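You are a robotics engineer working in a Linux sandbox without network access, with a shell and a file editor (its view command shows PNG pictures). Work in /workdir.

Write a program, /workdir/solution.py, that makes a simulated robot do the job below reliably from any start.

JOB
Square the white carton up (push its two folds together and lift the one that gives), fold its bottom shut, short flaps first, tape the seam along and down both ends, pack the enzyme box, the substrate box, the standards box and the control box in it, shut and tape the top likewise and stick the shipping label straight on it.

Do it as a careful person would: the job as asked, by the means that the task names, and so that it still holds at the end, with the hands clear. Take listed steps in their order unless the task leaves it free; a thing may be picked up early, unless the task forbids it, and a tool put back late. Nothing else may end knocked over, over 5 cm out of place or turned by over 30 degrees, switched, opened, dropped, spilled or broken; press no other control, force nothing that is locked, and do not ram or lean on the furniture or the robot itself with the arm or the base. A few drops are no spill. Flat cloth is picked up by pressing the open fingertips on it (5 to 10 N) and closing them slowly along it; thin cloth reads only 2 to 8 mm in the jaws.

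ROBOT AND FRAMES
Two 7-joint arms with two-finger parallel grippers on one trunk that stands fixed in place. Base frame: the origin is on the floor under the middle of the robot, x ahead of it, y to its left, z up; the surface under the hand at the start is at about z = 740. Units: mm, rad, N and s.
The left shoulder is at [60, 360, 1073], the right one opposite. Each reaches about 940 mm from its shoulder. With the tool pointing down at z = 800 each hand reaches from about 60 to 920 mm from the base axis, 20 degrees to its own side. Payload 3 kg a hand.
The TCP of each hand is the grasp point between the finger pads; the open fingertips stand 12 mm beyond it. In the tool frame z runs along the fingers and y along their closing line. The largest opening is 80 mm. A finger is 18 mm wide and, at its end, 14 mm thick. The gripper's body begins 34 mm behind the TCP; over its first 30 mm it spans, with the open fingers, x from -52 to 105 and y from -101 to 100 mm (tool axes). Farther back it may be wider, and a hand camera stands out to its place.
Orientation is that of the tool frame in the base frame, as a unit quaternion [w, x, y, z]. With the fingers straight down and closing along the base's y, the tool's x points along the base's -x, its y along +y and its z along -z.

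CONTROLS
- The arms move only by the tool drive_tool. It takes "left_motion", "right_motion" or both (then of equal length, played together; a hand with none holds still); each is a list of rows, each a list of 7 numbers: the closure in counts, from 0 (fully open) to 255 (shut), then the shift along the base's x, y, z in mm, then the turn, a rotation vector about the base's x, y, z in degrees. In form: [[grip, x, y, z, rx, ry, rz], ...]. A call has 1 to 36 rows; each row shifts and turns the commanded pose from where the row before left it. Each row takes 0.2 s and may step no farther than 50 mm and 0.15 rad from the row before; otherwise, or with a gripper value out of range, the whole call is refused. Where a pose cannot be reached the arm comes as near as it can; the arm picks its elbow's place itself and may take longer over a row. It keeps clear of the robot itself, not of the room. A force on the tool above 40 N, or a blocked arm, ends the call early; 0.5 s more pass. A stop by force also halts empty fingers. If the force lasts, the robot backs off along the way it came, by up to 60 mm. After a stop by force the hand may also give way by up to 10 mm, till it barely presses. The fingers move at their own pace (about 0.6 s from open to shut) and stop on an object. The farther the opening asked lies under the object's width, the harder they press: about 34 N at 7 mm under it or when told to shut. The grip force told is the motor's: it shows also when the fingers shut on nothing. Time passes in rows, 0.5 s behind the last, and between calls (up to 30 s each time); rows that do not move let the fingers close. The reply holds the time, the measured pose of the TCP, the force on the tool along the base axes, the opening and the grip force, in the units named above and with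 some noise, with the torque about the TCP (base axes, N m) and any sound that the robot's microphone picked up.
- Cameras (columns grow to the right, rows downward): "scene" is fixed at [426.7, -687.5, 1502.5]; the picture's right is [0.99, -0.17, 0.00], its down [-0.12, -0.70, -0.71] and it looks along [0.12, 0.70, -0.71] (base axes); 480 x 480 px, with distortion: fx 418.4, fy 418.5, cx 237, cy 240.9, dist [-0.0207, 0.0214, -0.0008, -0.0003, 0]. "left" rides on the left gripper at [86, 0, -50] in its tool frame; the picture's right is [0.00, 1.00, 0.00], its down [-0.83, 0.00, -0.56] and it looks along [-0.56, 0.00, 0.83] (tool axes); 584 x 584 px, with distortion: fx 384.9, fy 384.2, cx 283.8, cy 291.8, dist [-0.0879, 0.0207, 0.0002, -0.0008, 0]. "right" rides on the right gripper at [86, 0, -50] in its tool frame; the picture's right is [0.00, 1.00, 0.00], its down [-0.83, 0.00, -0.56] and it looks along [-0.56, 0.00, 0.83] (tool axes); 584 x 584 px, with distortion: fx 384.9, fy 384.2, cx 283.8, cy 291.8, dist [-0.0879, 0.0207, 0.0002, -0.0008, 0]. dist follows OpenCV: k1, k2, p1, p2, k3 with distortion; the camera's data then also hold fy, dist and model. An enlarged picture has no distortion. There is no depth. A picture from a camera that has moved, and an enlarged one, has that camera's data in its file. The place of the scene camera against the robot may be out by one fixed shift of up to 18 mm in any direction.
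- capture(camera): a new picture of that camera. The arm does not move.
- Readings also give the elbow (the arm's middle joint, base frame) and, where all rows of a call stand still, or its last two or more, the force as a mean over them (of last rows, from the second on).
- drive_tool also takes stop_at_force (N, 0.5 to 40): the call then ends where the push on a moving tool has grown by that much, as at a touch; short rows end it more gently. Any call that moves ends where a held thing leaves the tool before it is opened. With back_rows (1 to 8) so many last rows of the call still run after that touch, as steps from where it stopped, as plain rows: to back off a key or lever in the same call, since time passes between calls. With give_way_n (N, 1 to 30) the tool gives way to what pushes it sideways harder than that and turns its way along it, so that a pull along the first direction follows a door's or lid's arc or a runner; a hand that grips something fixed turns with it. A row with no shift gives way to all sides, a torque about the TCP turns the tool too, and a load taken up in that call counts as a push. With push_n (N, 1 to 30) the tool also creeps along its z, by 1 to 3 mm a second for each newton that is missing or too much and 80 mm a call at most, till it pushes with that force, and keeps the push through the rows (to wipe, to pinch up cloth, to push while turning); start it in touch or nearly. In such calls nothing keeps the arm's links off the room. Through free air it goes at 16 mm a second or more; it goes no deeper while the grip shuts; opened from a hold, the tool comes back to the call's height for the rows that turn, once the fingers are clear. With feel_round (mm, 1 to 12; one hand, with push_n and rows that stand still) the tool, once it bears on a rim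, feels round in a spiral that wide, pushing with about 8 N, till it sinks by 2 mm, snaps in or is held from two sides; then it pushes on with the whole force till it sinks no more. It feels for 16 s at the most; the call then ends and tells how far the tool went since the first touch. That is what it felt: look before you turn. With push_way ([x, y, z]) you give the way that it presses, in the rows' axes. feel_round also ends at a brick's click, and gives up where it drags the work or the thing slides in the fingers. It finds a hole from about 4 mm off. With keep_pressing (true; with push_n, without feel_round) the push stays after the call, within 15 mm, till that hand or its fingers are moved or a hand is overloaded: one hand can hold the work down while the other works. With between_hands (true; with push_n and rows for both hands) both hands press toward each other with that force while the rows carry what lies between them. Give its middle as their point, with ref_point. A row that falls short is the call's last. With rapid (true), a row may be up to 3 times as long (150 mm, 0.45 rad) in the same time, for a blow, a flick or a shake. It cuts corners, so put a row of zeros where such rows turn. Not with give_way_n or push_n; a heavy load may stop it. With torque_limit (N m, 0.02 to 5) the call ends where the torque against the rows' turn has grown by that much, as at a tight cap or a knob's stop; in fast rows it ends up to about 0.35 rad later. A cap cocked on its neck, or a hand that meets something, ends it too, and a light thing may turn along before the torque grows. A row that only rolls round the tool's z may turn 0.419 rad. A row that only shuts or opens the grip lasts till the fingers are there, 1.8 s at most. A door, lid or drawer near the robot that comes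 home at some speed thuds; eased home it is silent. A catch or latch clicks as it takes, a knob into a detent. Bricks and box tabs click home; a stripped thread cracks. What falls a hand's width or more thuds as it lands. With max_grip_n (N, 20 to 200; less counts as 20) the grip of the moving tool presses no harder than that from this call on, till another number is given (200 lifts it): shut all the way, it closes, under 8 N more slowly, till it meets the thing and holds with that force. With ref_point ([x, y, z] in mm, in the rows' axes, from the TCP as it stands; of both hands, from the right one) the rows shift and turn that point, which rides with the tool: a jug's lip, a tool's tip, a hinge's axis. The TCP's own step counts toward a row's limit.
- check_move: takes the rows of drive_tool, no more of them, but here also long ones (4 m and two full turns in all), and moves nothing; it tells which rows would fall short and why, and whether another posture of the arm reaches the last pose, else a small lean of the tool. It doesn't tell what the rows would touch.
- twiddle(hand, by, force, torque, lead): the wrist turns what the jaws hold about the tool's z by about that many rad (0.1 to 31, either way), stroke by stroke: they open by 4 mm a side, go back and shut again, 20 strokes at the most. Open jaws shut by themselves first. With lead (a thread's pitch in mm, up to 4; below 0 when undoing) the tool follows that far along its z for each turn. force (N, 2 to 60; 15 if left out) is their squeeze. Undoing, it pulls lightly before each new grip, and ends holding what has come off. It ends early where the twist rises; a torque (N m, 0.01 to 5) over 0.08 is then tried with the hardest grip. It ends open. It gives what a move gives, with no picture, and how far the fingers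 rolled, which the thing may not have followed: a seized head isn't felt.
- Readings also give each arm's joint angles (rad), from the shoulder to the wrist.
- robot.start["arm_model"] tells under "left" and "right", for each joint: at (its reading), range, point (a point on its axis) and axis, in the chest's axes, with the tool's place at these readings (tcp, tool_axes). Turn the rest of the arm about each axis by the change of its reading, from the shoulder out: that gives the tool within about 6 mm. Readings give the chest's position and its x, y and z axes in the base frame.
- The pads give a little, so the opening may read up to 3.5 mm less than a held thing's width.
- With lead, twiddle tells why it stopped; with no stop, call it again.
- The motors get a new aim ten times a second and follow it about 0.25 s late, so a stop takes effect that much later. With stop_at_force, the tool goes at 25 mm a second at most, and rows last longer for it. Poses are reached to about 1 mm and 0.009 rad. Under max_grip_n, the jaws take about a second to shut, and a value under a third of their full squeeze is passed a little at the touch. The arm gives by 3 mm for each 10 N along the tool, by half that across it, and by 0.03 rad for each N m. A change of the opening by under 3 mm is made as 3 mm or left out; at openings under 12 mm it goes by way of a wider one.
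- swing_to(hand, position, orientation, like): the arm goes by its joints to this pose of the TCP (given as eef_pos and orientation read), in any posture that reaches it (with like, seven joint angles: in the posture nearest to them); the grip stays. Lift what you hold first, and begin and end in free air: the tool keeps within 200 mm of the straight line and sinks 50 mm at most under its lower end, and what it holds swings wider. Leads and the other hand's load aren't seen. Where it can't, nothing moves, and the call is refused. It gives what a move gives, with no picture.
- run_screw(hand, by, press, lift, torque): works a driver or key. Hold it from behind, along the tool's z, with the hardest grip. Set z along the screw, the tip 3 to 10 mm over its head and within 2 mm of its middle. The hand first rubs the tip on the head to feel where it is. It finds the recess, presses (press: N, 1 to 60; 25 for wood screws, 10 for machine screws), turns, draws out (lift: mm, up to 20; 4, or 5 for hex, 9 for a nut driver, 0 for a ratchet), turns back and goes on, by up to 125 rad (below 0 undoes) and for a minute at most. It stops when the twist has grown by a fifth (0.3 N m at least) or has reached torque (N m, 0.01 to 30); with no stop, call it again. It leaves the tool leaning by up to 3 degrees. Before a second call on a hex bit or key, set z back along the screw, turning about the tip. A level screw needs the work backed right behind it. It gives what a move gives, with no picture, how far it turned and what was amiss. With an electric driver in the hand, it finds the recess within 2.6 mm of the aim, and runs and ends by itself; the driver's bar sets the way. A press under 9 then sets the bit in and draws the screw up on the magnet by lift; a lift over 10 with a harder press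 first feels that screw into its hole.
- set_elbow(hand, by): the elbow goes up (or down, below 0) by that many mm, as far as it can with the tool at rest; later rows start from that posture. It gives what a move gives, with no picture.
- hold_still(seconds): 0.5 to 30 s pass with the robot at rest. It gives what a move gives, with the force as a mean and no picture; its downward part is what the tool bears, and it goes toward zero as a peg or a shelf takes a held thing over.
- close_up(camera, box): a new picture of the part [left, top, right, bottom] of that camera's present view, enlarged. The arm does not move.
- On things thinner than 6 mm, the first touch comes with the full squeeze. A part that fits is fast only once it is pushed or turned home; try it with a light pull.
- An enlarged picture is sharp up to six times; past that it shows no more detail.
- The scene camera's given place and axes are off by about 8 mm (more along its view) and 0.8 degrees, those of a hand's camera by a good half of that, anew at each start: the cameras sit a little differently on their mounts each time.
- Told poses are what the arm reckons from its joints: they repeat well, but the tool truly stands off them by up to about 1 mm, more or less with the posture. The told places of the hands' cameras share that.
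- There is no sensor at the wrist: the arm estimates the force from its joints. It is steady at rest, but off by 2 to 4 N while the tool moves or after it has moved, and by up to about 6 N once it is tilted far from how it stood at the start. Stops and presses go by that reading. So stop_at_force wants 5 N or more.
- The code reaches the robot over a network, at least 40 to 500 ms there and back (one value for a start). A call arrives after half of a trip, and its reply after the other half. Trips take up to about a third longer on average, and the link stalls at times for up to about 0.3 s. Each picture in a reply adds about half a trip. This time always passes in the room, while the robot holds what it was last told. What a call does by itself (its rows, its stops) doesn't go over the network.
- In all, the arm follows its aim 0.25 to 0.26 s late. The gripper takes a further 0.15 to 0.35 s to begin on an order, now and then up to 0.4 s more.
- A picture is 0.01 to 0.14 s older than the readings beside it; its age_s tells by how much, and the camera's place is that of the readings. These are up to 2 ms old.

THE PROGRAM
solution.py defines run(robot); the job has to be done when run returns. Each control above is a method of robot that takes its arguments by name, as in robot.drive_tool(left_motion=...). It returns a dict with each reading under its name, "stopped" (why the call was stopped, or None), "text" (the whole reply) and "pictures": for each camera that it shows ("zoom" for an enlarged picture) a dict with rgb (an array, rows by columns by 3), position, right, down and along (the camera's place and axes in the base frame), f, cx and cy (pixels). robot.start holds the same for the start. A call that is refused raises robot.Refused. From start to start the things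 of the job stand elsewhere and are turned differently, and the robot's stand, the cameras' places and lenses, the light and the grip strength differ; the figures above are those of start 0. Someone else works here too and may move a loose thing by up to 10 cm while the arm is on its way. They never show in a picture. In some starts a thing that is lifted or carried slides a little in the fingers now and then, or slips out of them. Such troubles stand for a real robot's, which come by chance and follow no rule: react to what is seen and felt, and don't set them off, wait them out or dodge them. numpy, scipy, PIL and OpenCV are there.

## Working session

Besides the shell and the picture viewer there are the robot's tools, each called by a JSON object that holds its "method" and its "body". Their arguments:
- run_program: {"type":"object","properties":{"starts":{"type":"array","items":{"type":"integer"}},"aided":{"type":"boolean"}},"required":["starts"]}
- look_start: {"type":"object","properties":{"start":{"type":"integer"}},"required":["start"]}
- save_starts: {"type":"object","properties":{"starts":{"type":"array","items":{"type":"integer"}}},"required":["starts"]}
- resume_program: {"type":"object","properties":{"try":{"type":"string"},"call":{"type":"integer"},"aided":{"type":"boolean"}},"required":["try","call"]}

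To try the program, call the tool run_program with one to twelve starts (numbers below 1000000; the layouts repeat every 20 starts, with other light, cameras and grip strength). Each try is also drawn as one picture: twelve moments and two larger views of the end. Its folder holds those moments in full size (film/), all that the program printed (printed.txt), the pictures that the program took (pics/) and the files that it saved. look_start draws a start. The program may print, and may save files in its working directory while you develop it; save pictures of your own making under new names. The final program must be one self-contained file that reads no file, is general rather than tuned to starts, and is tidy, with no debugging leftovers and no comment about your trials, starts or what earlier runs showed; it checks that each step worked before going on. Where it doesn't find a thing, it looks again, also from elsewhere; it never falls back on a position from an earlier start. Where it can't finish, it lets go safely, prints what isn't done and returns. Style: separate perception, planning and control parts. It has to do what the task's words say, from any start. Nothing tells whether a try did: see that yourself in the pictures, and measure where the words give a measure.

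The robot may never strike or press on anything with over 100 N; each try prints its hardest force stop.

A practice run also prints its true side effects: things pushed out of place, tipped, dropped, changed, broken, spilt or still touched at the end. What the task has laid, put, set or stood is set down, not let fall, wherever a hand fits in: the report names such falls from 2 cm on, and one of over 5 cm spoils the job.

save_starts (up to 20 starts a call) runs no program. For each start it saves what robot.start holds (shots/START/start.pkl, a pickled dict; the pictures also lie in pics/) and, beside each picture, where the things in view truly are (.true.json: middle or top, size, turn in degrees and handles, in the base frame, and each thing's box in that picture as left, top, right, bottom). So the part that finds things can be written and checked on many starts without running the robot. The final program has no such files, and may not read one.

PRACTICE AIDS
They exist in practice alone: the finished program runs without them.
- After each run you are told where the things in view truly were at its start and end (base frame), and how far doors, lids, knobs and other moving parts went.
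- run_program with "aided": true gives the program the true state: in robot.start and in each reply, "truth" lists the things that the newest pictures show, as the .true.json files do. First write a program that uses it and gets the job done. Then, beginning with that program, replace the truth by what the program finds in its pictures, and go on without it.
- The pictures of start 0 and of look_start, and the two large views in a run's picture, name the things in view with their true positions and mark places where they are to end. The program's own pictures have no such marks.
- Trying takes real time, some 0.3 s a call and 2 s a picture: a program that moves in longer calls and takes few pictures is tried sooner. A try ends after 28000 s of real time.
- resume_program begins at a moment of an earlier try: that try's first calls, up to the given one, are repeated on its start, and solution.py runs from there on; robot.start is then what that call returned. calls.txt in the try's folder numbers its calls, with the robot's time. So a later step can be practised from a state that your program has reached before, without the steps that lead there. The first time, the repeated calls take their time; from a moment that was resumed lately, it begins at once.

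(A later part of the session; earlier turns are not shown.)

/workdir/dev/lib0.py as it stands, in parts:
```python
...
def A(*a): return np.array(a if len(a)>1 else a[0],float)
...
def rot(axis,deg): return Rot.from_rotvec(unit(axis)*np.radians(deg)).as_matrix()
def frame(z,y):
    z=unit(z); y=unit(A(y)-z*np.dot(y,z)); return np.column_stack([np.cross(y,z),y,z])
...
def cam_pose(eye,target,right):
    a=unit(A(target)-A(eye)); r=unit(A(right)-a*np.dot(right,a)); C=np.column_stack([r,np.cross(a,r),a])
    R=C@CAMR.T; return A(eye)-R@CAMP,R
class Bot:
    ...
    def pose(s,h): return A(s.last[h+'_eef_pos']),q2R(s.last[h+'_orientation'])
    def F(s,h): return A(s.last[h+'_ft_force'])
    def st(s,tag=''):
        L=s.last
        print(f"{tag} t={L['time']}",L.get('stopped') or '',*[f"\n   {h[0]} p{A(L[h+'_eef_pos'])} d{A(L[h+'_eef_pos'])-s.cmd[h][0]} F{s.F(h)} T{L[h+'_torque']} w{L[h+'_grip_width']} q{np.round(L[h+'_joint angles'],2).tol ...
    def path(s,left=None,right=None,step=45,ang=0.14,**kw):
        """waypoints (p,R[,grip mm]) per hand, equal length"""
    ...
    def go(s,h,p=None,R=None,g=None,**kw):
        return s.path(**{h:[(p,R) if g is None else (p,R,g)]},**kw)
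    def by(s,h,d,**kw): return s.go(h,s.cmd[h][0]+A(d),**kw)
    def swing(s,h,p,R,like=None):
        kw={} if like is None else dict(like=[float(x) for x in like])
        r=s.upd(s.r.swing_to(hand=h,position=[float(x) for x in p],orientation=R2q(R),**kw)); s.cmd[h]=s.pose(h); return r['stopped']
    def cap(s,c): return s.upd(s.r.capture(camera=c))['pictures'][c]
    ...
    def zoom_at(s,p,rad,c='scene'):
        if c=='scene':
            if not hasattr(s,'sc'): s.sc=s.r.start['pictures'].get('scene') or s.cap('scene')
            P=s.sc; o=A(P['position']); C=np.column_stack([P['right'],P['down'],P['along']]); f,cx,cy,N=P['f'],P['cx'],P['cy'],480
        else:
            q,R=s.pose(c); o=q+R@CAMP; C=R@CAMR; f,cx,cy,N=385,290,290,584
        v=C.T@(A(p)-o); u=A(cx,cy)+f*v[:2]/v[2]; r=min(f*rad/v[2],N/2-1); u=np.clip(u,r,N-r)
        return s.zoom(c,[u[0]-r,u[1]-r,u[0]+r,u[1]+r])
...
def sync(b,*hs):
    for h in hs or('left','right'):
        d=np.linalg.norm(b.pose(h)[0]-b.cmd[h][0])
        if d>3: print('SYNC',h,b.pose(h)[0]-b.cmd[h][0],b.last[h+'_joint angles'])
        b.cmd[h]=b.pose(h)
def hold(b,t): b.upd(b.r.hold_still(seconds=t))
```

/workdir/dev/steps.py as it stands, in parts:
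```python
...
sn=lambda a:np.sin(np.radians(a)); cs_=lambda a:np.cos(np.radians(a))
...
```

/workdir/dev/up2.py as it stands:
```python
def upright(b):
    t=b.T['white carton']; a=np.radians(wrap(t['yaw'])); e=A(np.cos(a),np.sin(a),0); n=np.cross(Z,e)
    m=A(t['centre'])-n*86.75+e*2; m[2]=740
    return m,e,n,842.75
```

{"method": "resume_program", "body": {"try": "042_start12", "call": 348, "aided": true}}

```text
start 12: the program ran to its end; ended at 854 s after 13 calls; force stops 0; side effects: none; picture: runs/043_start12/film.png
truly, at the start (base frame, mm): white carton middle [581.0, 90.0, 742.0], turned -93.0 degrees; enzyme box middle [472.0, 345.0, 758.0], turned 0.0 degrees; white carton inside top [537.0, 92.0, 828.0], turned -93.0 degrees; substrate box middle [620.0, 319.0, 759.0], turned 176.0 degrees; standards box middle [734.0, 297.0, 757.0], turned 45.0 degrees; control box middle [542.0, 499.0, 756.0], turned -172.0 degrees; white carton back top flap middle [666.0, -85.0, 752.0], turned to 0.0 degrees (shut 90.0, open 0.0); white carton back wall middle [572.0, -80.0, 752.0], turned to 178.0 degrees (shut 90.0, open 0.0); leaflet middle [885.0, -17.0, 873.0], turned -89.0 degrees; blue tape gun middle [664.0, -334.0, 769.0], turned 0.0 degrees; white carton left bottom flap middle [494.0, 130.0, 749.0], turned to 0.0 degrees (shut 90.0, open 0.0); white carton left wall middle [583.0, 125.0, 749.0], turned to 2.0 degrees (shut 90.0, open 0.0); white carton back bottom flap middle [478.0, -75.0, 752.0], turned to 0.0 degrees (shut 90.0, open 0.0); white carton front bottom flap middle [488.0, 95.0, 742.0], turned to 0.0 degrees (shut 90.0, open 0.0); white carton front top flap middle [675.0, 85.0, 742.0], turned to 0.0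 degrees (shut 90.0, open 0.0); white carton left top flap middle [673.0, 120.0, 749.0], turned to 0.0 degrees (shut 90.0, open 0.0)
truly, at the end (base frame, mm): white carton middle [538.0, 139.0, 792.0], turned 1.0 degrees; standards box middle [483.0, 25.0, 764.0], turned -79.0 degrees; shipping label middle [581.0, -517.0, 815.0], turned -72.0 degrees; label feeder middle [606.0, -508.0, 777.0], turned -72.0 degrees; blue tape gun middle [669.0, -339.0, 769.0], turned 0.0 degrees; white carton front top flap middle [538.0, 96.0, 843.0], turned to 90.3 degrees (shut 90.0, open 0.0); white carton back wall middle [544.0, -35.0, 792.0], turned to 91.3 degrees (shut 90.0, open 0.0); white carton left top flap middle [462.0, 52.0, 839.0], turned to 90.0 degrees (shut 90.0, open 0.0); white carton right top flap middle [619.0, 52.0, 839.0], turned to 90.5 degrees (shut 90.0, open 0.0); white carton front bottom flap middle [538.0, 96.0, 742.0], turned to 90.0 degrees (shut 90.0, open 0.0); white carton back top flap middle [543.0, 8.0, 843.0], turned to 90.1 degrees (shut 90.0, open 0.0); white carton left wall middle [419.0, 50.0, 792.0], turned to 88.7 degrees (shut 90.0, open 0.0)
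truly, parts that move: white carton back top flap turns from 90 (shut) to 0 (open) degrees: 0 at the start, -46 to 90.3 on the way, 90.1 at the end; white carton back wall turns from 90 (shut) to 0 (open) degrees: 178 at the start, 91.3 to 178 on the way, 91.3 at the end; white carton left bottom flap turns from 90 (shut) to 0 (open) degrees: 0 at the start, 0 to 89.9 on the way, 89.8 at the end; white carton left wall turns from 90 (shut) to 0 (open) degrees: 2 at the start, 2 to 88.8 on the way, 88.7 at the end; white carton back bottom flap turns from 90 (shut) to 0 (open) degrees: 0 at the start, 0 to 90.1 on the way, 90 at the end; white carton front bottom flap turns from 90 (shut) to 0 (open) degrees: 0 at the start, 0 to 90.1 on the way, 90 at the end; white carton front top flap turns from 90 (shut) to 0 (open) degrees: 0 at the start, -45.6 to 90.3 on the way, 90.3 at the end; white carton left top flap turns from 90 (shut) to 0 (open) degrees: 0 at the start, 0 to 91.1 on the way, 90 at the end
SYNC right [-20.  -35.9  18.5] [0.162, -0.45, -0.188, 2.407, -0.12, 1.147, 0.213]
{'name': 'shipping label', 'centre': [581.0, -517.0, 815.0], 'size': [76.0, 114.0, 0.0], 'yaw': -72.0, 'tilt': 0, 'foot_top_z': [814.0, 816.0]} {'name': 'label feeder', 'centre': [606.0, -508.0, 777.0], 'size': [120.0, 118.0, 75.0], 'yaw': -72.0, 'tilt': 0, 'foot_top_z': [740.0, 815.0]}
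```

```bash
cd /workdir && N=4 ./v 4 390
```

```text
(no output)
```

View /workdir/tmp/m1.jpg

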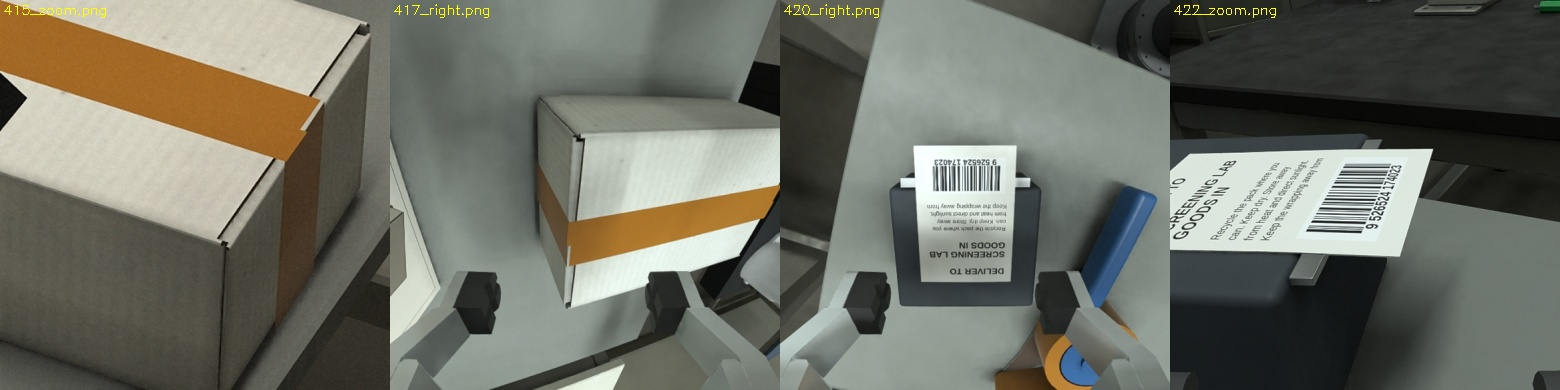

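```bash
cd /workdir && cat > dev/e17.py <<'E'
def lab_R(v,beta,s=1): return frame(v*cs_(beta)-Z*sn(beta),s*(Z*cs_(beta)+v*sn(beta)))
def ls(b,tag):
    b.cap('right'); t=b.T['shipping label']; p,R=b.pose('right'); print(tag,t['centre'],t['size'],t['yaw'],t['tilt'],t['foot_top_z'],'in hand',R.T@(A(t['centre'])-p),b.F('right'),b.last['right_grip_width'],b.last['right_gripper_force'],b.T['label feeder']['centre'])
def run(robot):
    b=Bot(robot); hold(b,.5); sync(b); b.cap('right')
    t=b.T['shipping label']; c=A(t['centre']); v=rot(Z,t['yaw'])@Y; u=np.cross(Z,v)
    R=lab_R(v,38); p=c-v*44-R@A(0,0,12)
    b.by('right',Z*80); b.swing('right',p-v*30+Z*100,R,like=(0,0,0,2.4,0,0,-1)); b.st()
    b.go('left',*cam_pose(c-v*30+u*480+Z*200,c+Z*20,v))
    b.path(right=[(p-v*30+Z*8,R,30)]); sync(b); b.go('right',p,step=5); ls(b,'at'); b.zoom_at(c,100,'left')
    b.go('right',g=0); ls(b,'shut'); b.zoom_at(c,100,'left')
    for i in range(4):
        b.by('right',Z*10-v*6,step=3); ls(b,'up')
    b.zoom_at(c,100,'left'); b.by('right',Z*70,step=10); ls(b,'up'); b.zoom_at(c+Z*80,130,'left'); hold(b,.5)
E
./mk lib0.py steps.py up2.py e17.py
```

```text
(no output)
```

{"method": "resume_program", "body": {"try": "043_start12", "call": 361, "aided": true}}

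```text
start 12: the program ran to its end; ended at 883 s after 25 calls; force stops 0; side effects: ship label is still touched; picture: runs/044_start12/film.png
truly, at the start (base frame, mm): white carton middle [581.0, 90.0, 742.0], turned -93.0 degrees; enzyme box middle [472.0, 345.0, 758.0], turned 0.0 degrees; white carton inside top [537.0, 92.0, 828.0], turned -93.0 degrees; substrate box middle [620.0, 319.0, 759.0], turned 176.0 degrees; standards box middle [734.0, 297.0, 757.0], turned 45.0 degrees; control box middle [542.0, 499.0, 756.0], turned -172.0 degrees; white carton back top flap middle [666.0, -85.0, 752.0], turned to 0.0 degrees (shut 90.0, open 0.0); white carton back wall middle [572.0, -80.0, 752.0], turned to 178.0 degrees (shut 90.0, open 0.0); leaflet middle [885.0, -17.0, 873.0], turned -89.0 degrees; blue tape gun middle [664.0, -334.0, 769.0], turned 0.0 degrees; white carton left bottom flap middle [494.0, 130.0, 749.0], turned to 0.0 degrees (shut 90.0, open 0.0); white carton left wall middle [583.0, 125.0, 749.0], turned to 2.0 degrees (shut 90.0, open 0.0); white carton back bottom flap middle [478.0, -75.0, 752.0], turned to 0.0 degrees (shut 90.0, open 0.0); white carton front bottom flap middle [488.0, 95.0, 742.0], turned to 0.0 degrees (shut 90.0, open 0.0); white carton front top flap middle [675.0, 85.0, 742.0], turned to 0.0 degrees (shut 90.0, open 0.0); white carton left top flap middle [673.0, 120.0, 749.0], turned to 0.0 degrees (shut 90.0, open 0.0)
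truly, at the end (base frame, mm): white carton middle [538.0, 139.0, 792.0], turned 1.0 degrees; shipping label middle [548.0, -528.0, 888.0], turned -72.0 degrees; label feeder middle [607.0, -508.0, 777.0], turned -72.0 degrees; white carton back top flap middle [543.0, 8.0, 843.0], turned to 90.1 degrees (shut 90.0, open 0.0); white carton left top flap middle [462.0, 52.0, 839.0], turned to 90.0 degrees (shut 90.0, open 0.0); white carton left wall middle [419.0, 50.0, 792.0], turned to 88.7 degrees (shut 90.0, open 0.0); blue tape gun middle [669.0, -339.0, 769.0], turned 0.0 degrees; white carton front top flap middle [538.0, 96.0, 843.0], turned to 90.3 degrees (shut 90.0, open 0.0); white carton right top flap middle [619.0, 52.0, 839.0], turned to 90.5 degrees (shut 90.0, open 0.0); white carton right wall middle [663.0, 54.0, 792.0], turned to 88.7 degrees (shut 90.0, open 0.0); white carton front bottom flap middle [538.0, 96.0, 742.0], turned to 90.0 degrees (shut 90.0, open 0.0)
truly, parts that move: white carton back top flap turns from 90 (shut) to 0 (open) degrees: 0 at the start, 0 to 90.1 on the way, 90.1 at the end; white carton back wall turns from 90 (shut) to 0 (open) degrees: 178 at the start, 91.3 to 178 on the way, 91.3 at the end; white carton left bottom flap turns from 90 (shut) to 0 (open) degrees: 0 at the start, 0 to 0 on the way, 0 at the end; white carton left wall turns from 90 (shut) to 0 (open) degrees: 2 at the start, 2 to 88.7 on the way, 88.7 at the end; white carton back bottom flap turns from 90 (shut) to 0 (open) degrees: 0 at the start, 0 to 90 on the way, 90 at the end; white carton front bottom flap turns from 90 (shut) to 0 (open) degrees: 0 at the start, 0 to 90 on the way, 90 at the end; white carton front top flap turns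 from 90 (shut) to 0 (open) degrees: 0 at the start, 0 to 90.3 on the way, 90.3 at the end; white carton left top flap turns from 90 (shut) to 0 (open) degrees: 0 at the start, 0 to 90 on the way, 90 at the end
 t=861.4  
   l p[ 500.   399.7 1050.3] d[-0.1 -0.2  0.1] F[-0.9 -0.8  0.8] T[0.07, 0.11, 0.0] w59.5 q[-0.22, -0.29, 0.12, 2.44, 0.04, 0.99, -0.12] 
   r p[ 501.4 -542.7  922.5] d[0. 0. 0.] F[0.9 0.7 1.5] T[0.08, 0.07, 0.14] w60.0 q[1.08, -0.95, -1.56, 2.7, 0.89, -0.24, -0.44]
at [581.0, -517.0, 815.0] [76.0, 114.0, 0.0] -72.0 0 [814.0, 816.0] in hand [ 0.6 27.3 47.4] [-1.4  1.   0. ] 30.0 0.0 [606.0, -508.0, 777.0]
shut [583.0, -516.0, 819.0] [76.0, 114.0, 0.0] -72.0 0 [815.0, 824.0] in hand [ 0.6 29.1 50.9] [-5.1  1.4  9.9] 4.2 34.2 [607.0, -508.0, 777.0]
up [577.0, -518.0, 833.0] [76.0, 114.0, 0.0] -71.0 29 [815.0, 850.0] in hand [ 0.5 31.1 43.2] [5.5 2.  5.1] 1.5 34.0 [607.0, -508.0, 777.0]
up [572.0, -520.0, 827.0] [76.0, 114.0, 0.0] -72.0 1 [815.0, 839.0] in hand [ 0.7 22.9 53.8] [ 0.6  0.6 -1.2] 0.2 34.1 [607.0, -508.0, 777.0]
up [566.0, -522.0, 832.0] [76.0, 114.0, 0.0] -72.0 16 [815.0, 849.0] in hand [ 1.2 18.8 56.2] [-0.6  0.8 -0.7] 0.2 33.8 [607.0, -508.0, 777.0]
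up [560.0, -525.0, 837.0] [76.0, 114.0, 0.0] -72.0 23 [815.0, 859.0] in hand [ 0.4 14.4 58.9] [-0.4  1.2 -0.6] 0.2 33.7 [607.0, -508.0, 777.0]
up [548.0, -528.0, 888.0] [76.0, 114.0, 0.0] -72.0 50 [846.0, 929.0] in hand [ 1.  -8.3 60.8] [ 0.  -0.1 -2.5] 0.2 33.9 [607.0, -508.0, 777.0]
```

```bash
cd /workdir && N=11 ./v 6 260
```

```text
(no output)
```

View /workdir/tmp/m1.jpg

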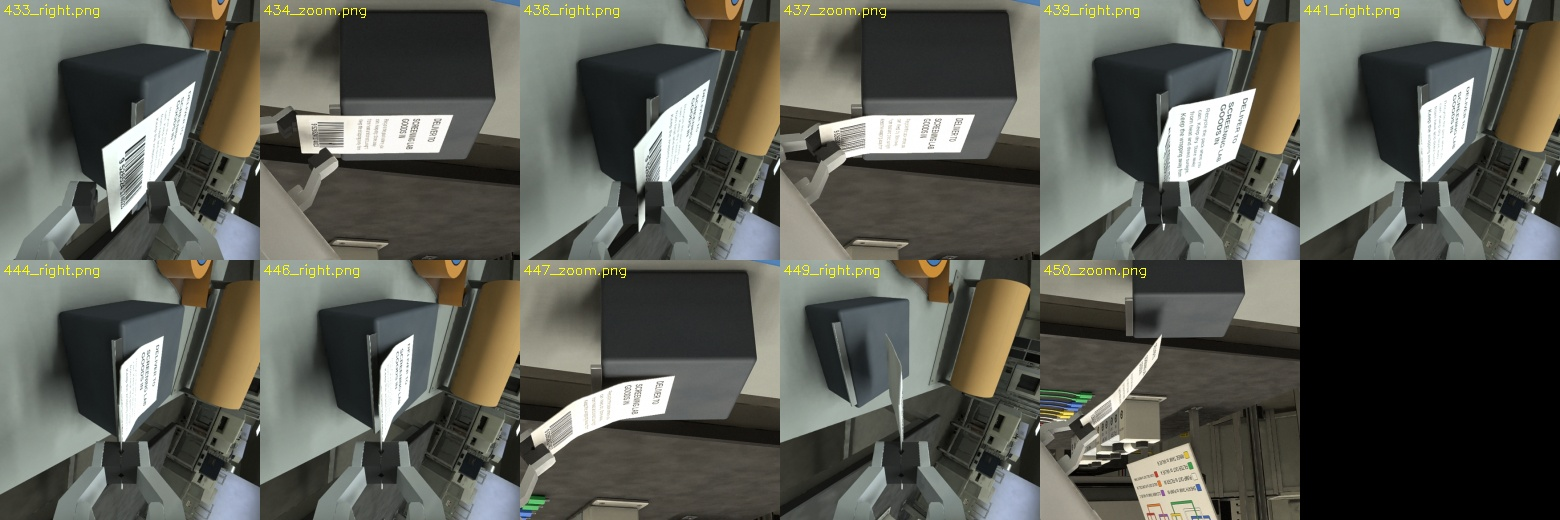

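```bash
cd /workdir; sed '/^def run/,$d' dev/e17.py > dev/lab.py; cat > dev/e18.py <<'E'
def run(robot):
    b=Bot(robot); hold(b,.5); sync(b); b.cap('right'); b.cap('scene'); m,e,n,h=upright(b); m[2]=h+1.75; c=m+n*43
    b.swing('left',*cam_pose(c+n*240+Z*130,c-e*30+Z*20,-e),like=(0,0,0,2,0,1,-1.5))
    P=lambda x,z,be:(c+e*x+Z*z,lab_R(e,be))
    b.path(right=[(b.cmd['right'][0]+Z*80,None),P(-35,130,20)],step=20,ang=.06); hold(b,2); sync(b); b.st(); ls(b,'over'); b.cap('left')
    for x,z,be in((-35,80,20),(-35,65,20),(-42,50,30),(-48,35,42),(-50,22,51)):
        b.path(right=[P(x,z,be)],step=3,ang=.04); ls(b,z); b.cap('left')
    b.go('right',g=16); ls(b,'open'); b.cap('left')
    for i in range(3): b.by('right',-e*8,step=2); ls(b,'back'); b.cap('left')
    b.by('right',-e*40+Z*60); ls(b,'away'); b.cap('left'); hold(b,.5)
E
./mk lib0.py steps.py up2.py lab.py e18.py
```

```text
(no output)
```

{"method": "resume_program", "body": {"try": "044_start12", "call": 386, "aided": true}}

```text
start 12: the program ran to its end; ended at 934 s after 40 calls; force stops 5, the hardest at 46 N; side effects: ship label is still touched; kit carton back top is still touched; ship label does not stay where it was left; picture: runs/045_start12/film.png
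truly, at the start (base frame, mm): white carton middle [581.0, 90.0, 742.0], turned -93.0 degrees; enzyme box middle [472.0, 345.0, 758.0], turned 0.0 degrees; white carton inside top [537.0, 92.0, 828.0], turned -93.0 degrees; substrate box middle [620.0, 319.0, 759.0], turned 176.0 degrees; standards box middle [734.0, 297.0, 757.0], turned 45.0 degrees; control box middle [542.0, 499.0, 756.0], turned -172.0 degrees; white carton back top flap middle [666.0, -85.0, 752.0], turned to 0.0 degrees (shut 90.0, open 0.0); white carton back wall middle [572.0, -80.0, 752.0], turned to 178.0 degrees (shut 90.0, open 0.0); leaflet middle [885.0, -17.0, 873.0], turned -89.0 degrees; blue tape gun middle [664.0, -334.0, 769.0], turned 0.0 degrees; white carton left bottom flap middle [494.0, 130.0, 749.0], turned to 0.0 degrees (shut 90.0, open 0.0); white carton left wall middle [583.0, 125.0, 749.0], turned to 2.0 degrees (shut 90.0, open 0.0); white carton back bottom flap middle [478.0, -75.0, 752.0], turned to 0.0 degrees (shut 90.0, open 0.0); white carton front bottom flap middle [488.0, 95.0, 742.0], turned to 0.0 degrees (shut 90.0, open 0.0); white carton front top flap middle [675.0, 85.0, 742.0], turned to 0.0 degrees (shut 90.0, open 0.0); white carton left top flap middle [673.0, 120.0, 749.0], turned to 0.0 degrees (shut 90.0, open 0.0)
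truly, at the end (base frame, mm): white carton middle [515.0, 207.0, 792.0], turned 7.0 degrees; shipping label middle [495.0, 0.0, 973.0], turned -128.0 degrees; white carton back top flap middle [535.0, 78.0, 843.0], turned to 90.3 degrees (shut 90.0, open 0.0); white carton left top flap middle [449.0, 112.0, 839.0], turned to 90.7 degrees (shut 90.0, open 0.0); white carton front top flap middle [520.0, 164.0, 843.0], turned to 90.1 degrees (shut 90.0, open 0.0); white carton back wall middle [540.0, 35.0, 792.0], turned to 91.3 degrees (shut 90.0, open 0.0); white carton left wall middle [406.0, 106.0, 792.0], turned to 88.7 degrees (shut 90.0, open 0.0); leaflet middle [885.0, -17.0, 873.0], turned -89.0 degrees
truly, parts that move: white carton back top flap turns from 90 (shut) to 0 (open) degrees: 0 at the start, 0 to 90.4 on the way, 90.3 at the end; white carton back wall turns from 90 (shut) to 0 (open) degrees: 178 at the start, 91.3 to 178 on the way, 91.3 at the end; white carton left bottom flap turns from 90 (shut) to 0 (open) degrees: 0 at the start, 0 to 0 on the way, 0 at the end; white carton left wall turns from 90 (shut) to 0 (open) degrees: 2 at the start, 2 to 88.7 on the way, 88.7 at the end; white carton back bottom flap turns from 90 (shut) to 0 (open) degrees: 0 at the start, 0 to 0 on the way, 0 at the end; white carton front bottom flap turns from 90 (shut) to 0 (open) degrees: 0 at the start, 0 to 90 on the way, 90 at the end; white carton front top flap turns from 90 (shut) to 0 (open) degrees: 0 at the start, 0 to 90.3 on the way, 90.1 at the end; white carton left top flap turns from 90 (shut) to 0 (open) degrees: 0 at the start, 0 to 91 on the way, 90.7 at the end
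 2.54, -0.15, 0.42]
over [559.0, -7.0, 959.0] [76.0, 114.0, 0.0] -90.0 36 [919.0, 999.0] in hand [-4.4 -3.3 56.9] [  0.5 -33.3  10.2] 0.2 33.9 [607.0, -508.0, 777.0]
80 [559.0, -7.0, 959.0] [76.0, 114.0, 0.0] -90.0 36 [920.0, 999.0] in hand [-4.8 -3.6 56.9] [  0.4 -33.6   9.9] 0.2 34.2 [607.0, -508.0, 777.0]
STOP stopped in row 4 (right hand): the force on the tool passed its limit at 46 N (the readings are from after the stop) (hand on the other arm); the commanded pose is now the measured one ('right', array([507.4,  -4.4, 978.5]))
65 [559.0, -9.0, 955.0] [76.0, 114.0, 0.0] -91.0 36 [914.0, 995.0] in hand [-4.8 -3.4 56.6] [-2.6 -0.7 -0.1] 0.2 33.6 [607.0, -508.0, 777.0]
STOP stopped in row 11 (right hand): the force on the tool passed its limit at 44 N (the readings are from after the stop) (hand on the other arm); the commanded pose is now the measured one ('right', array([509.4,   2.4, 972.4]))
50 [560.0, -4.0, 949.0] [76.0, 114.0, 0.0] -92.0 36 [908.0, 990.0] in hand [-5.2 -3.4 55.8] [-2.2 -0.6  2.2] 0.2 33.8 [607.0, -508.0, 777.0]
STOP stopped in row 11 (right hand): the force on the tool passed its limit at 45 N (the readings are from after the stop) (hand on the other arm); the commanded pose is now the measured one ('right', array([510.7,   8.4, 965.1]))
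35 [561.0, 0.0, 941.0] [76.0, 114.0, 0.0] -94.0 38 [897.0, 985.0] in hand [-5.8 -1.7 56.1] [-1.2  0.3  3.2] 0.2 34.1 [607.0, -508.0, 777.0]
STOP stopped in row 10 (right hand): the force on the tool passed its limit at 46 N (the readings are from after the stop); the commanded pose is now the measured one ('right', array([512.6,  13.3, 958.7]))
22 [561.0, 3.0, 932.0] [76.0, 114.0, 0.0] -94.0 42 [885.0, 979.0] in hand [-6.9 -1.5 55.8] [-0.3  0.1 -0.3] 0.0 33.6 [607.0, -508.0, 777.0]
open [561.0, 6.0, 922.0] [76.0, 114.0, 0.0] -114.0 51 [868.0, 976.0] in hand [ -3.7 -10.9  60. ] [-1.2  1.2 -0.2] 16.2 0.1 [607.0, -508.0, 777.0]
back [552.0, 3.0, 921.0] [76.0, 114.0, 0.0] -115.0 51 [867.0, 976.0] in hand [ -6.3 -11.7  60. ] [ 0.2  1.3 -0.3] 16.2 0.1 [607.0, -508.0, 777.0]
back [544.0, 1.0, 920.0] [76.0, 114.0, 0.0] -117.0 51 [865.0, 975.0] in hand [ -7.3 -12.7  59.7] [4.  0.7 2.2] 16.2 0.0 [607.0, -508.0, 777.0]
back [535.0, -1.0, 920.0] [76.0, 114.0, 0.0] -119.0 51 [865.0, 975.0] in hand [-10.  -13.7  59.3] [ 1.5 -0.7  1.9] 16.2 0.0 [607.0, -508.0, 777.0]
away [495.0, 0.0, 973.0] [76.0, 114.0, 0.0] -127.0 55 [919.0, 1028.0] in hand [ -9.5 -19.4  62.7] [-0.4  1.3 -0.3] 16.2 0.0 [607.0, -508.0, 777.0]
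```

```bash
cd /workdir && F=left N=11 ./v 6 260
```

```text
(no output)
```

View /workdir/tmp/m1.jpg

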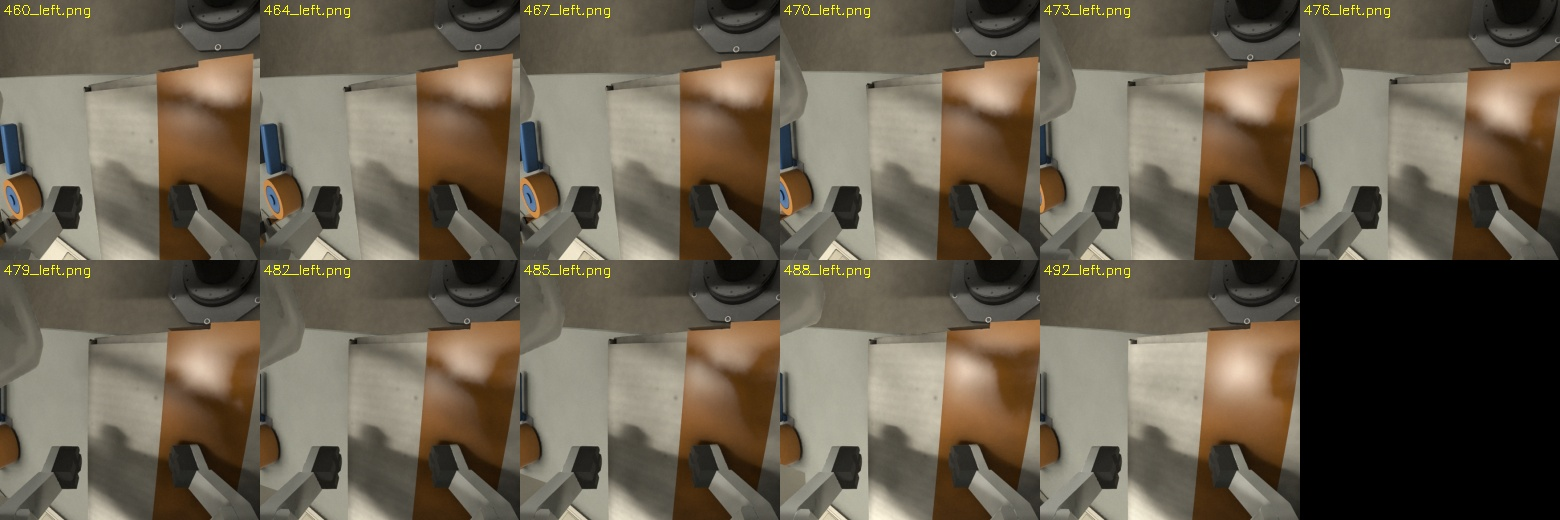

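```bash
cd /workdir && ./p | head -6 | cut -c1-250; sed -i "s/    b.swing('left',\*cam_pose(c+n\*240.*/    b.by('left',(0,300,150)); print(b.swing('left',(500,400,1100),DOWN,like=(0,0,0,2,0,1,0))); b.go('left',*cam_pose(c+n*240+Z*130,c-e*30+Z*20,-e))/" dev/e18.py; ./mk lib0.py steps.py up2.py lab.py e18.py
```

```text
SYNC left [ 3.5 10.7 -0.8] [0.274, 0.328, 0.159, 2.224, 0.852, 0.925, -0.288]
SYNC right [  1.4 -98.    8.3] [-0.995, -1.189, 1.868, 2.091, 2.538, -0.147, 0.419]
 t=898.3  
   l p[485.6  64.2 875.9] d[0. 0. 0.] F[-1.4 25.2  6.3] T[-2.15, 0.11, 0.49] w52.2 q[0.27, 0.33, 0.16, 2.22, 0.85, 0.92, -0.29] 
   r p[507.2  -3.3 982.8] d[0. 0. 0.] F[  0.5 -33.3  10.2] T[-0.46, -0.2, -0.1] w0.2 q[-1.0, -1.19, 1.87, 2.09, 2.54, -0.15, 0.42]
over [559.0, -7.0, 959.0] [76.0, 114.0, 0.0] -90.0 36 [919.0, 999.0] in hand [-4.4 -3.3 56.9] [  0.5 -33.3  10.2] 0.2 33.9 [607.0, -508.0, 777.0]
```

{"method": "resume_program", "body": {"try": "044_start12", "call": 386, "aided": true}}

```text
start 12: the program ran to its end; ended at 932 s after 41 calls; force stops 0; side effects: none; picture: runs/046_start12/film.png
truly, at the start (base frame, mm): white carton middle [581.0, 90.0, 742.0], turned -93.0 degrees; enzyme box middle [472.0, 345.0, 758.0], turned 0.0 degrees; white carton inside top [537.0, 92.0, 828.0], turned -93.0 degrees; substrate box middle [620.0, 319.0, 759.0], turned 176.0 degrees; standards box middle [734.0, 297.0, 757.0], turned 45.0 degrees; control box middle [542.0, 499.0, 756.0], turned -172.0 degrees; white carton back top flap middle [666.0, -85.0, 752.0], turned to 0.0 degrees (shut 90.0, open 0.0); white carton back wall middle [572.0, -80.0, 752.0], turned to 178.0 degrees (shut 90.0, open 0.0); leaflet middle [885.0, -17.0,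 873.0], turned -89.0 degrees; blue tape gun middle [664.0, -334.0, 769.0], turned 0.0 degrees; white carton left bottom flap middle [494.0, 130.0, 749.0], turned to 0.0 degrees (shut 90.0, open 0.0); white carton left wall middle [583.0, 125.0, 749.0], turned to 2.0 degrees (shut 90.0, open 0.0); white carton back bottom flap middle [478.0, -75.0, 752.0], turned to 0.0 degrees (shut 90.0, open 0.0); white carton front bottom flap middle [488.0, 95.0, 742.0], turned to 0.0 degrees (shut 90.0, open 0.0); white carton front top flap middle [675.0, 85.0, 742.0], turned to 0.0 degrees (shut 90.0, open 0.0); white carton left top flap middle [673.0, 120.0, 749.0], turned to 0.0 degrees (shut 90.0, open 0.0)
truly, at the end (base frame, mm): white carton middle [486.0, 139.0, 792.0], turned 2.0 degrees; shipping label middle [515.0, 97.0, 845.0], turned -89.0 degrees; white carton left top flap middle [413.0, 51.0, 839.0], turned to 90.0 degrees (shut 90.0, open 0.0); white carton front top flap middle [488.0, 96.0, 843.0], turned to 90.3 degrees (shut 90.0, open 0.0); white carton back top flap middle [495.0, 9.0, 843.0], turned to 90.0 degrees (shut 90.0, open 0.0); white carton left wall middle [369.0, 48.0, 792.0], turned to 88.7 degrees (shut 90.0, open 0.0); white carton right top flap middle [570.0, 55.0, 839.0], turned to 90.2 degrees (shut 90.0, open 0.0); white carton front bottom flap middle [488.0, 96.0, 742.0], turned to 90.0 degrees (shut 90.0, open 0.0); white carton back wall middle [496.0, -34.0, 792.0], turned to 91.3 degrees (shut 90.0, open 0.0); white carton right wall middle [613.0, 57.0, 792.0], turned to 88.7 degrees (shut 90.0, open 0.0)
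truly, parts that move: white carton back top flap turns from 90 (shut) to 0 (open) degrees: 0 at the start, 0 to 90.1 on the way, 90 at the end; white carton back wall turns from 90 (shut) to 0 (open) degrees: 178 at the start, 91.3 to 178 on the way, 91.3 at the end; white carton left bottom flap turns from 90 (shut) to 0 (open) degrees: 0 at the start, 0 to 0 on the way, 0 at the end; white carton left wall turns from 90 (shut) to 0 (open) degrees: 2 at the start, 2 to 88.7 on the way, 88.7 at the end; white carton back bottom flap turns from 90 (shut) to 0 (open) degrees: 0 at the start, 0 to 0 on the way, 0 at the end; white carton front bottom flap turns from 90 (shut) to 0 (open) degrees: 0 at the start, 0 to 90.1 on the way, 90 at the end; white carton front top flap turns from 90 (shut) to 0 (open) degrees: 0 at the start, 0 to 90.3 on the way, 90.3 at the end; white carton left top flap turns from 90 (shut) to 0 (open) degrees: 0 at the start, 0 to 90 on the way, 90 at the end
None
 t=904.9  
   l p[527.3 272.1 898.4] d[0. 0. 0.] F[ 0.1 -1.7 -2.7] T[-0.66, 0.38, -0.26] w59.5 q[-0.36, 0.65, 0.08, 2.13, 1.27, 1.82, 0.42] 
   r p[504.5  94.5 974.1] d[0. 0. 0.] F[-0.7  1.3  0.3] T[0.01, -0.13, 0.09] w0.2 q[-1.18, -1.16, 2.06, 1.73, 2.44, -0.42, 0.49]
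over [557.0, 96.0, 944.0] [76.0, 114.0, 0.0] -89.0 34 [914.0, 973.0] in hand [  0.5 -10.8  59.6] [-0.7  1.3  0.3] 0.2 33.9 [607.0, -508.0, 777.0]
80 [559.0, 96.0, 894.0] [76.0, 114.0, 0.0] -90.0 35 [864.0, 923.0] in hand [  0.6 -10.8  59.6] [-0.6  1.6  1.3] 0.2 33.6 [607.0, -508.0, 777.0]
65 [559.0, 96.0, 888.0] [76.0, 114.0, 0.0] -90.0 37 [857.0, 920.0] in hand [  0.2 -11.2  60.1] [ 3.2  2.3 29. ] 0.2 34.4 [607.0, -508.0, 777.0]
50 [556.0, 97.0, 892.0] [76.0, 114.0, 0.0] -89.0 4 [880.0, 904.0] in hand [ 0.9 18.8 55.4] [ 2.8  2.  27.1] 0.2 33.8 [607.0, -508.0, 777.0]
35 [535.0, 96.0, 892.0] [76.0, 114.0, 0.0] -90.0 56 [860.0, 923.0] in hand [ 1.1 29.2 26.4] [ 5.8  1.3 20.5] 0.2 33.7 [607.0, -508.0, 777.0]
22 [534.0, 95.0, 872.0] [76.0, 114.0, 0.0] -90.0 48 [844.0, 900.0] in hand [ 0.5 30.6 29.5] [ 1.1 -1.7 20.2] 0.5 34.2 [607.0, -508.0, 777.0]
open [542.0, 95.0, 857.0] [76.0, 114.0, 0.0] -90.0 2 [844.0, 870.0] in hand [ 0.5 26.  47.1] [-0.6  0.4 -0.4] 16.2 0.0 [607.0, -508.0, 777.0]
back [532.0, 96.0, 861.0] [76.0, 114.0, 0.0] -90.0 4 [852.0, 870.0] in hand [ 1.1 31.  38.7] [ 4.3 -1.6 13.1] 16.0 0.1 [607.0, -508.0, 777.0]
back [524.0, 96.0, 861.0] [76.0, 114.0, 0.0] -90.0 5 [853.0, 869.0] in hand [ 1.  30.7 38.5] [ 4.1  0.8 14. ] 15.5 0.1 [607.0, -508.0, 777.0]
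back [517.0, 95.0, 861.0] [76.0, 114.0, 0.0] -90.0 5 [853.0, 869.0] in hand [ 0.1 31.  38.6] [ 5.3 -2.3 14.2] 15.5 0.0 [607.0, -508.0, 777.0]
away [515.0, 97.0, 845.0] [76.0, 114.0, 0.0] -89.0 0 [844.0, 845.0] in hand [  2.1  18.  118.6] [-1.7  0.8  0.3] 16.2 0.0 [607.0, -508.0, 777.0]
```

```bash
cd /workdir && F=left N=11 ./v 6 260
```

```text
(no output)
```

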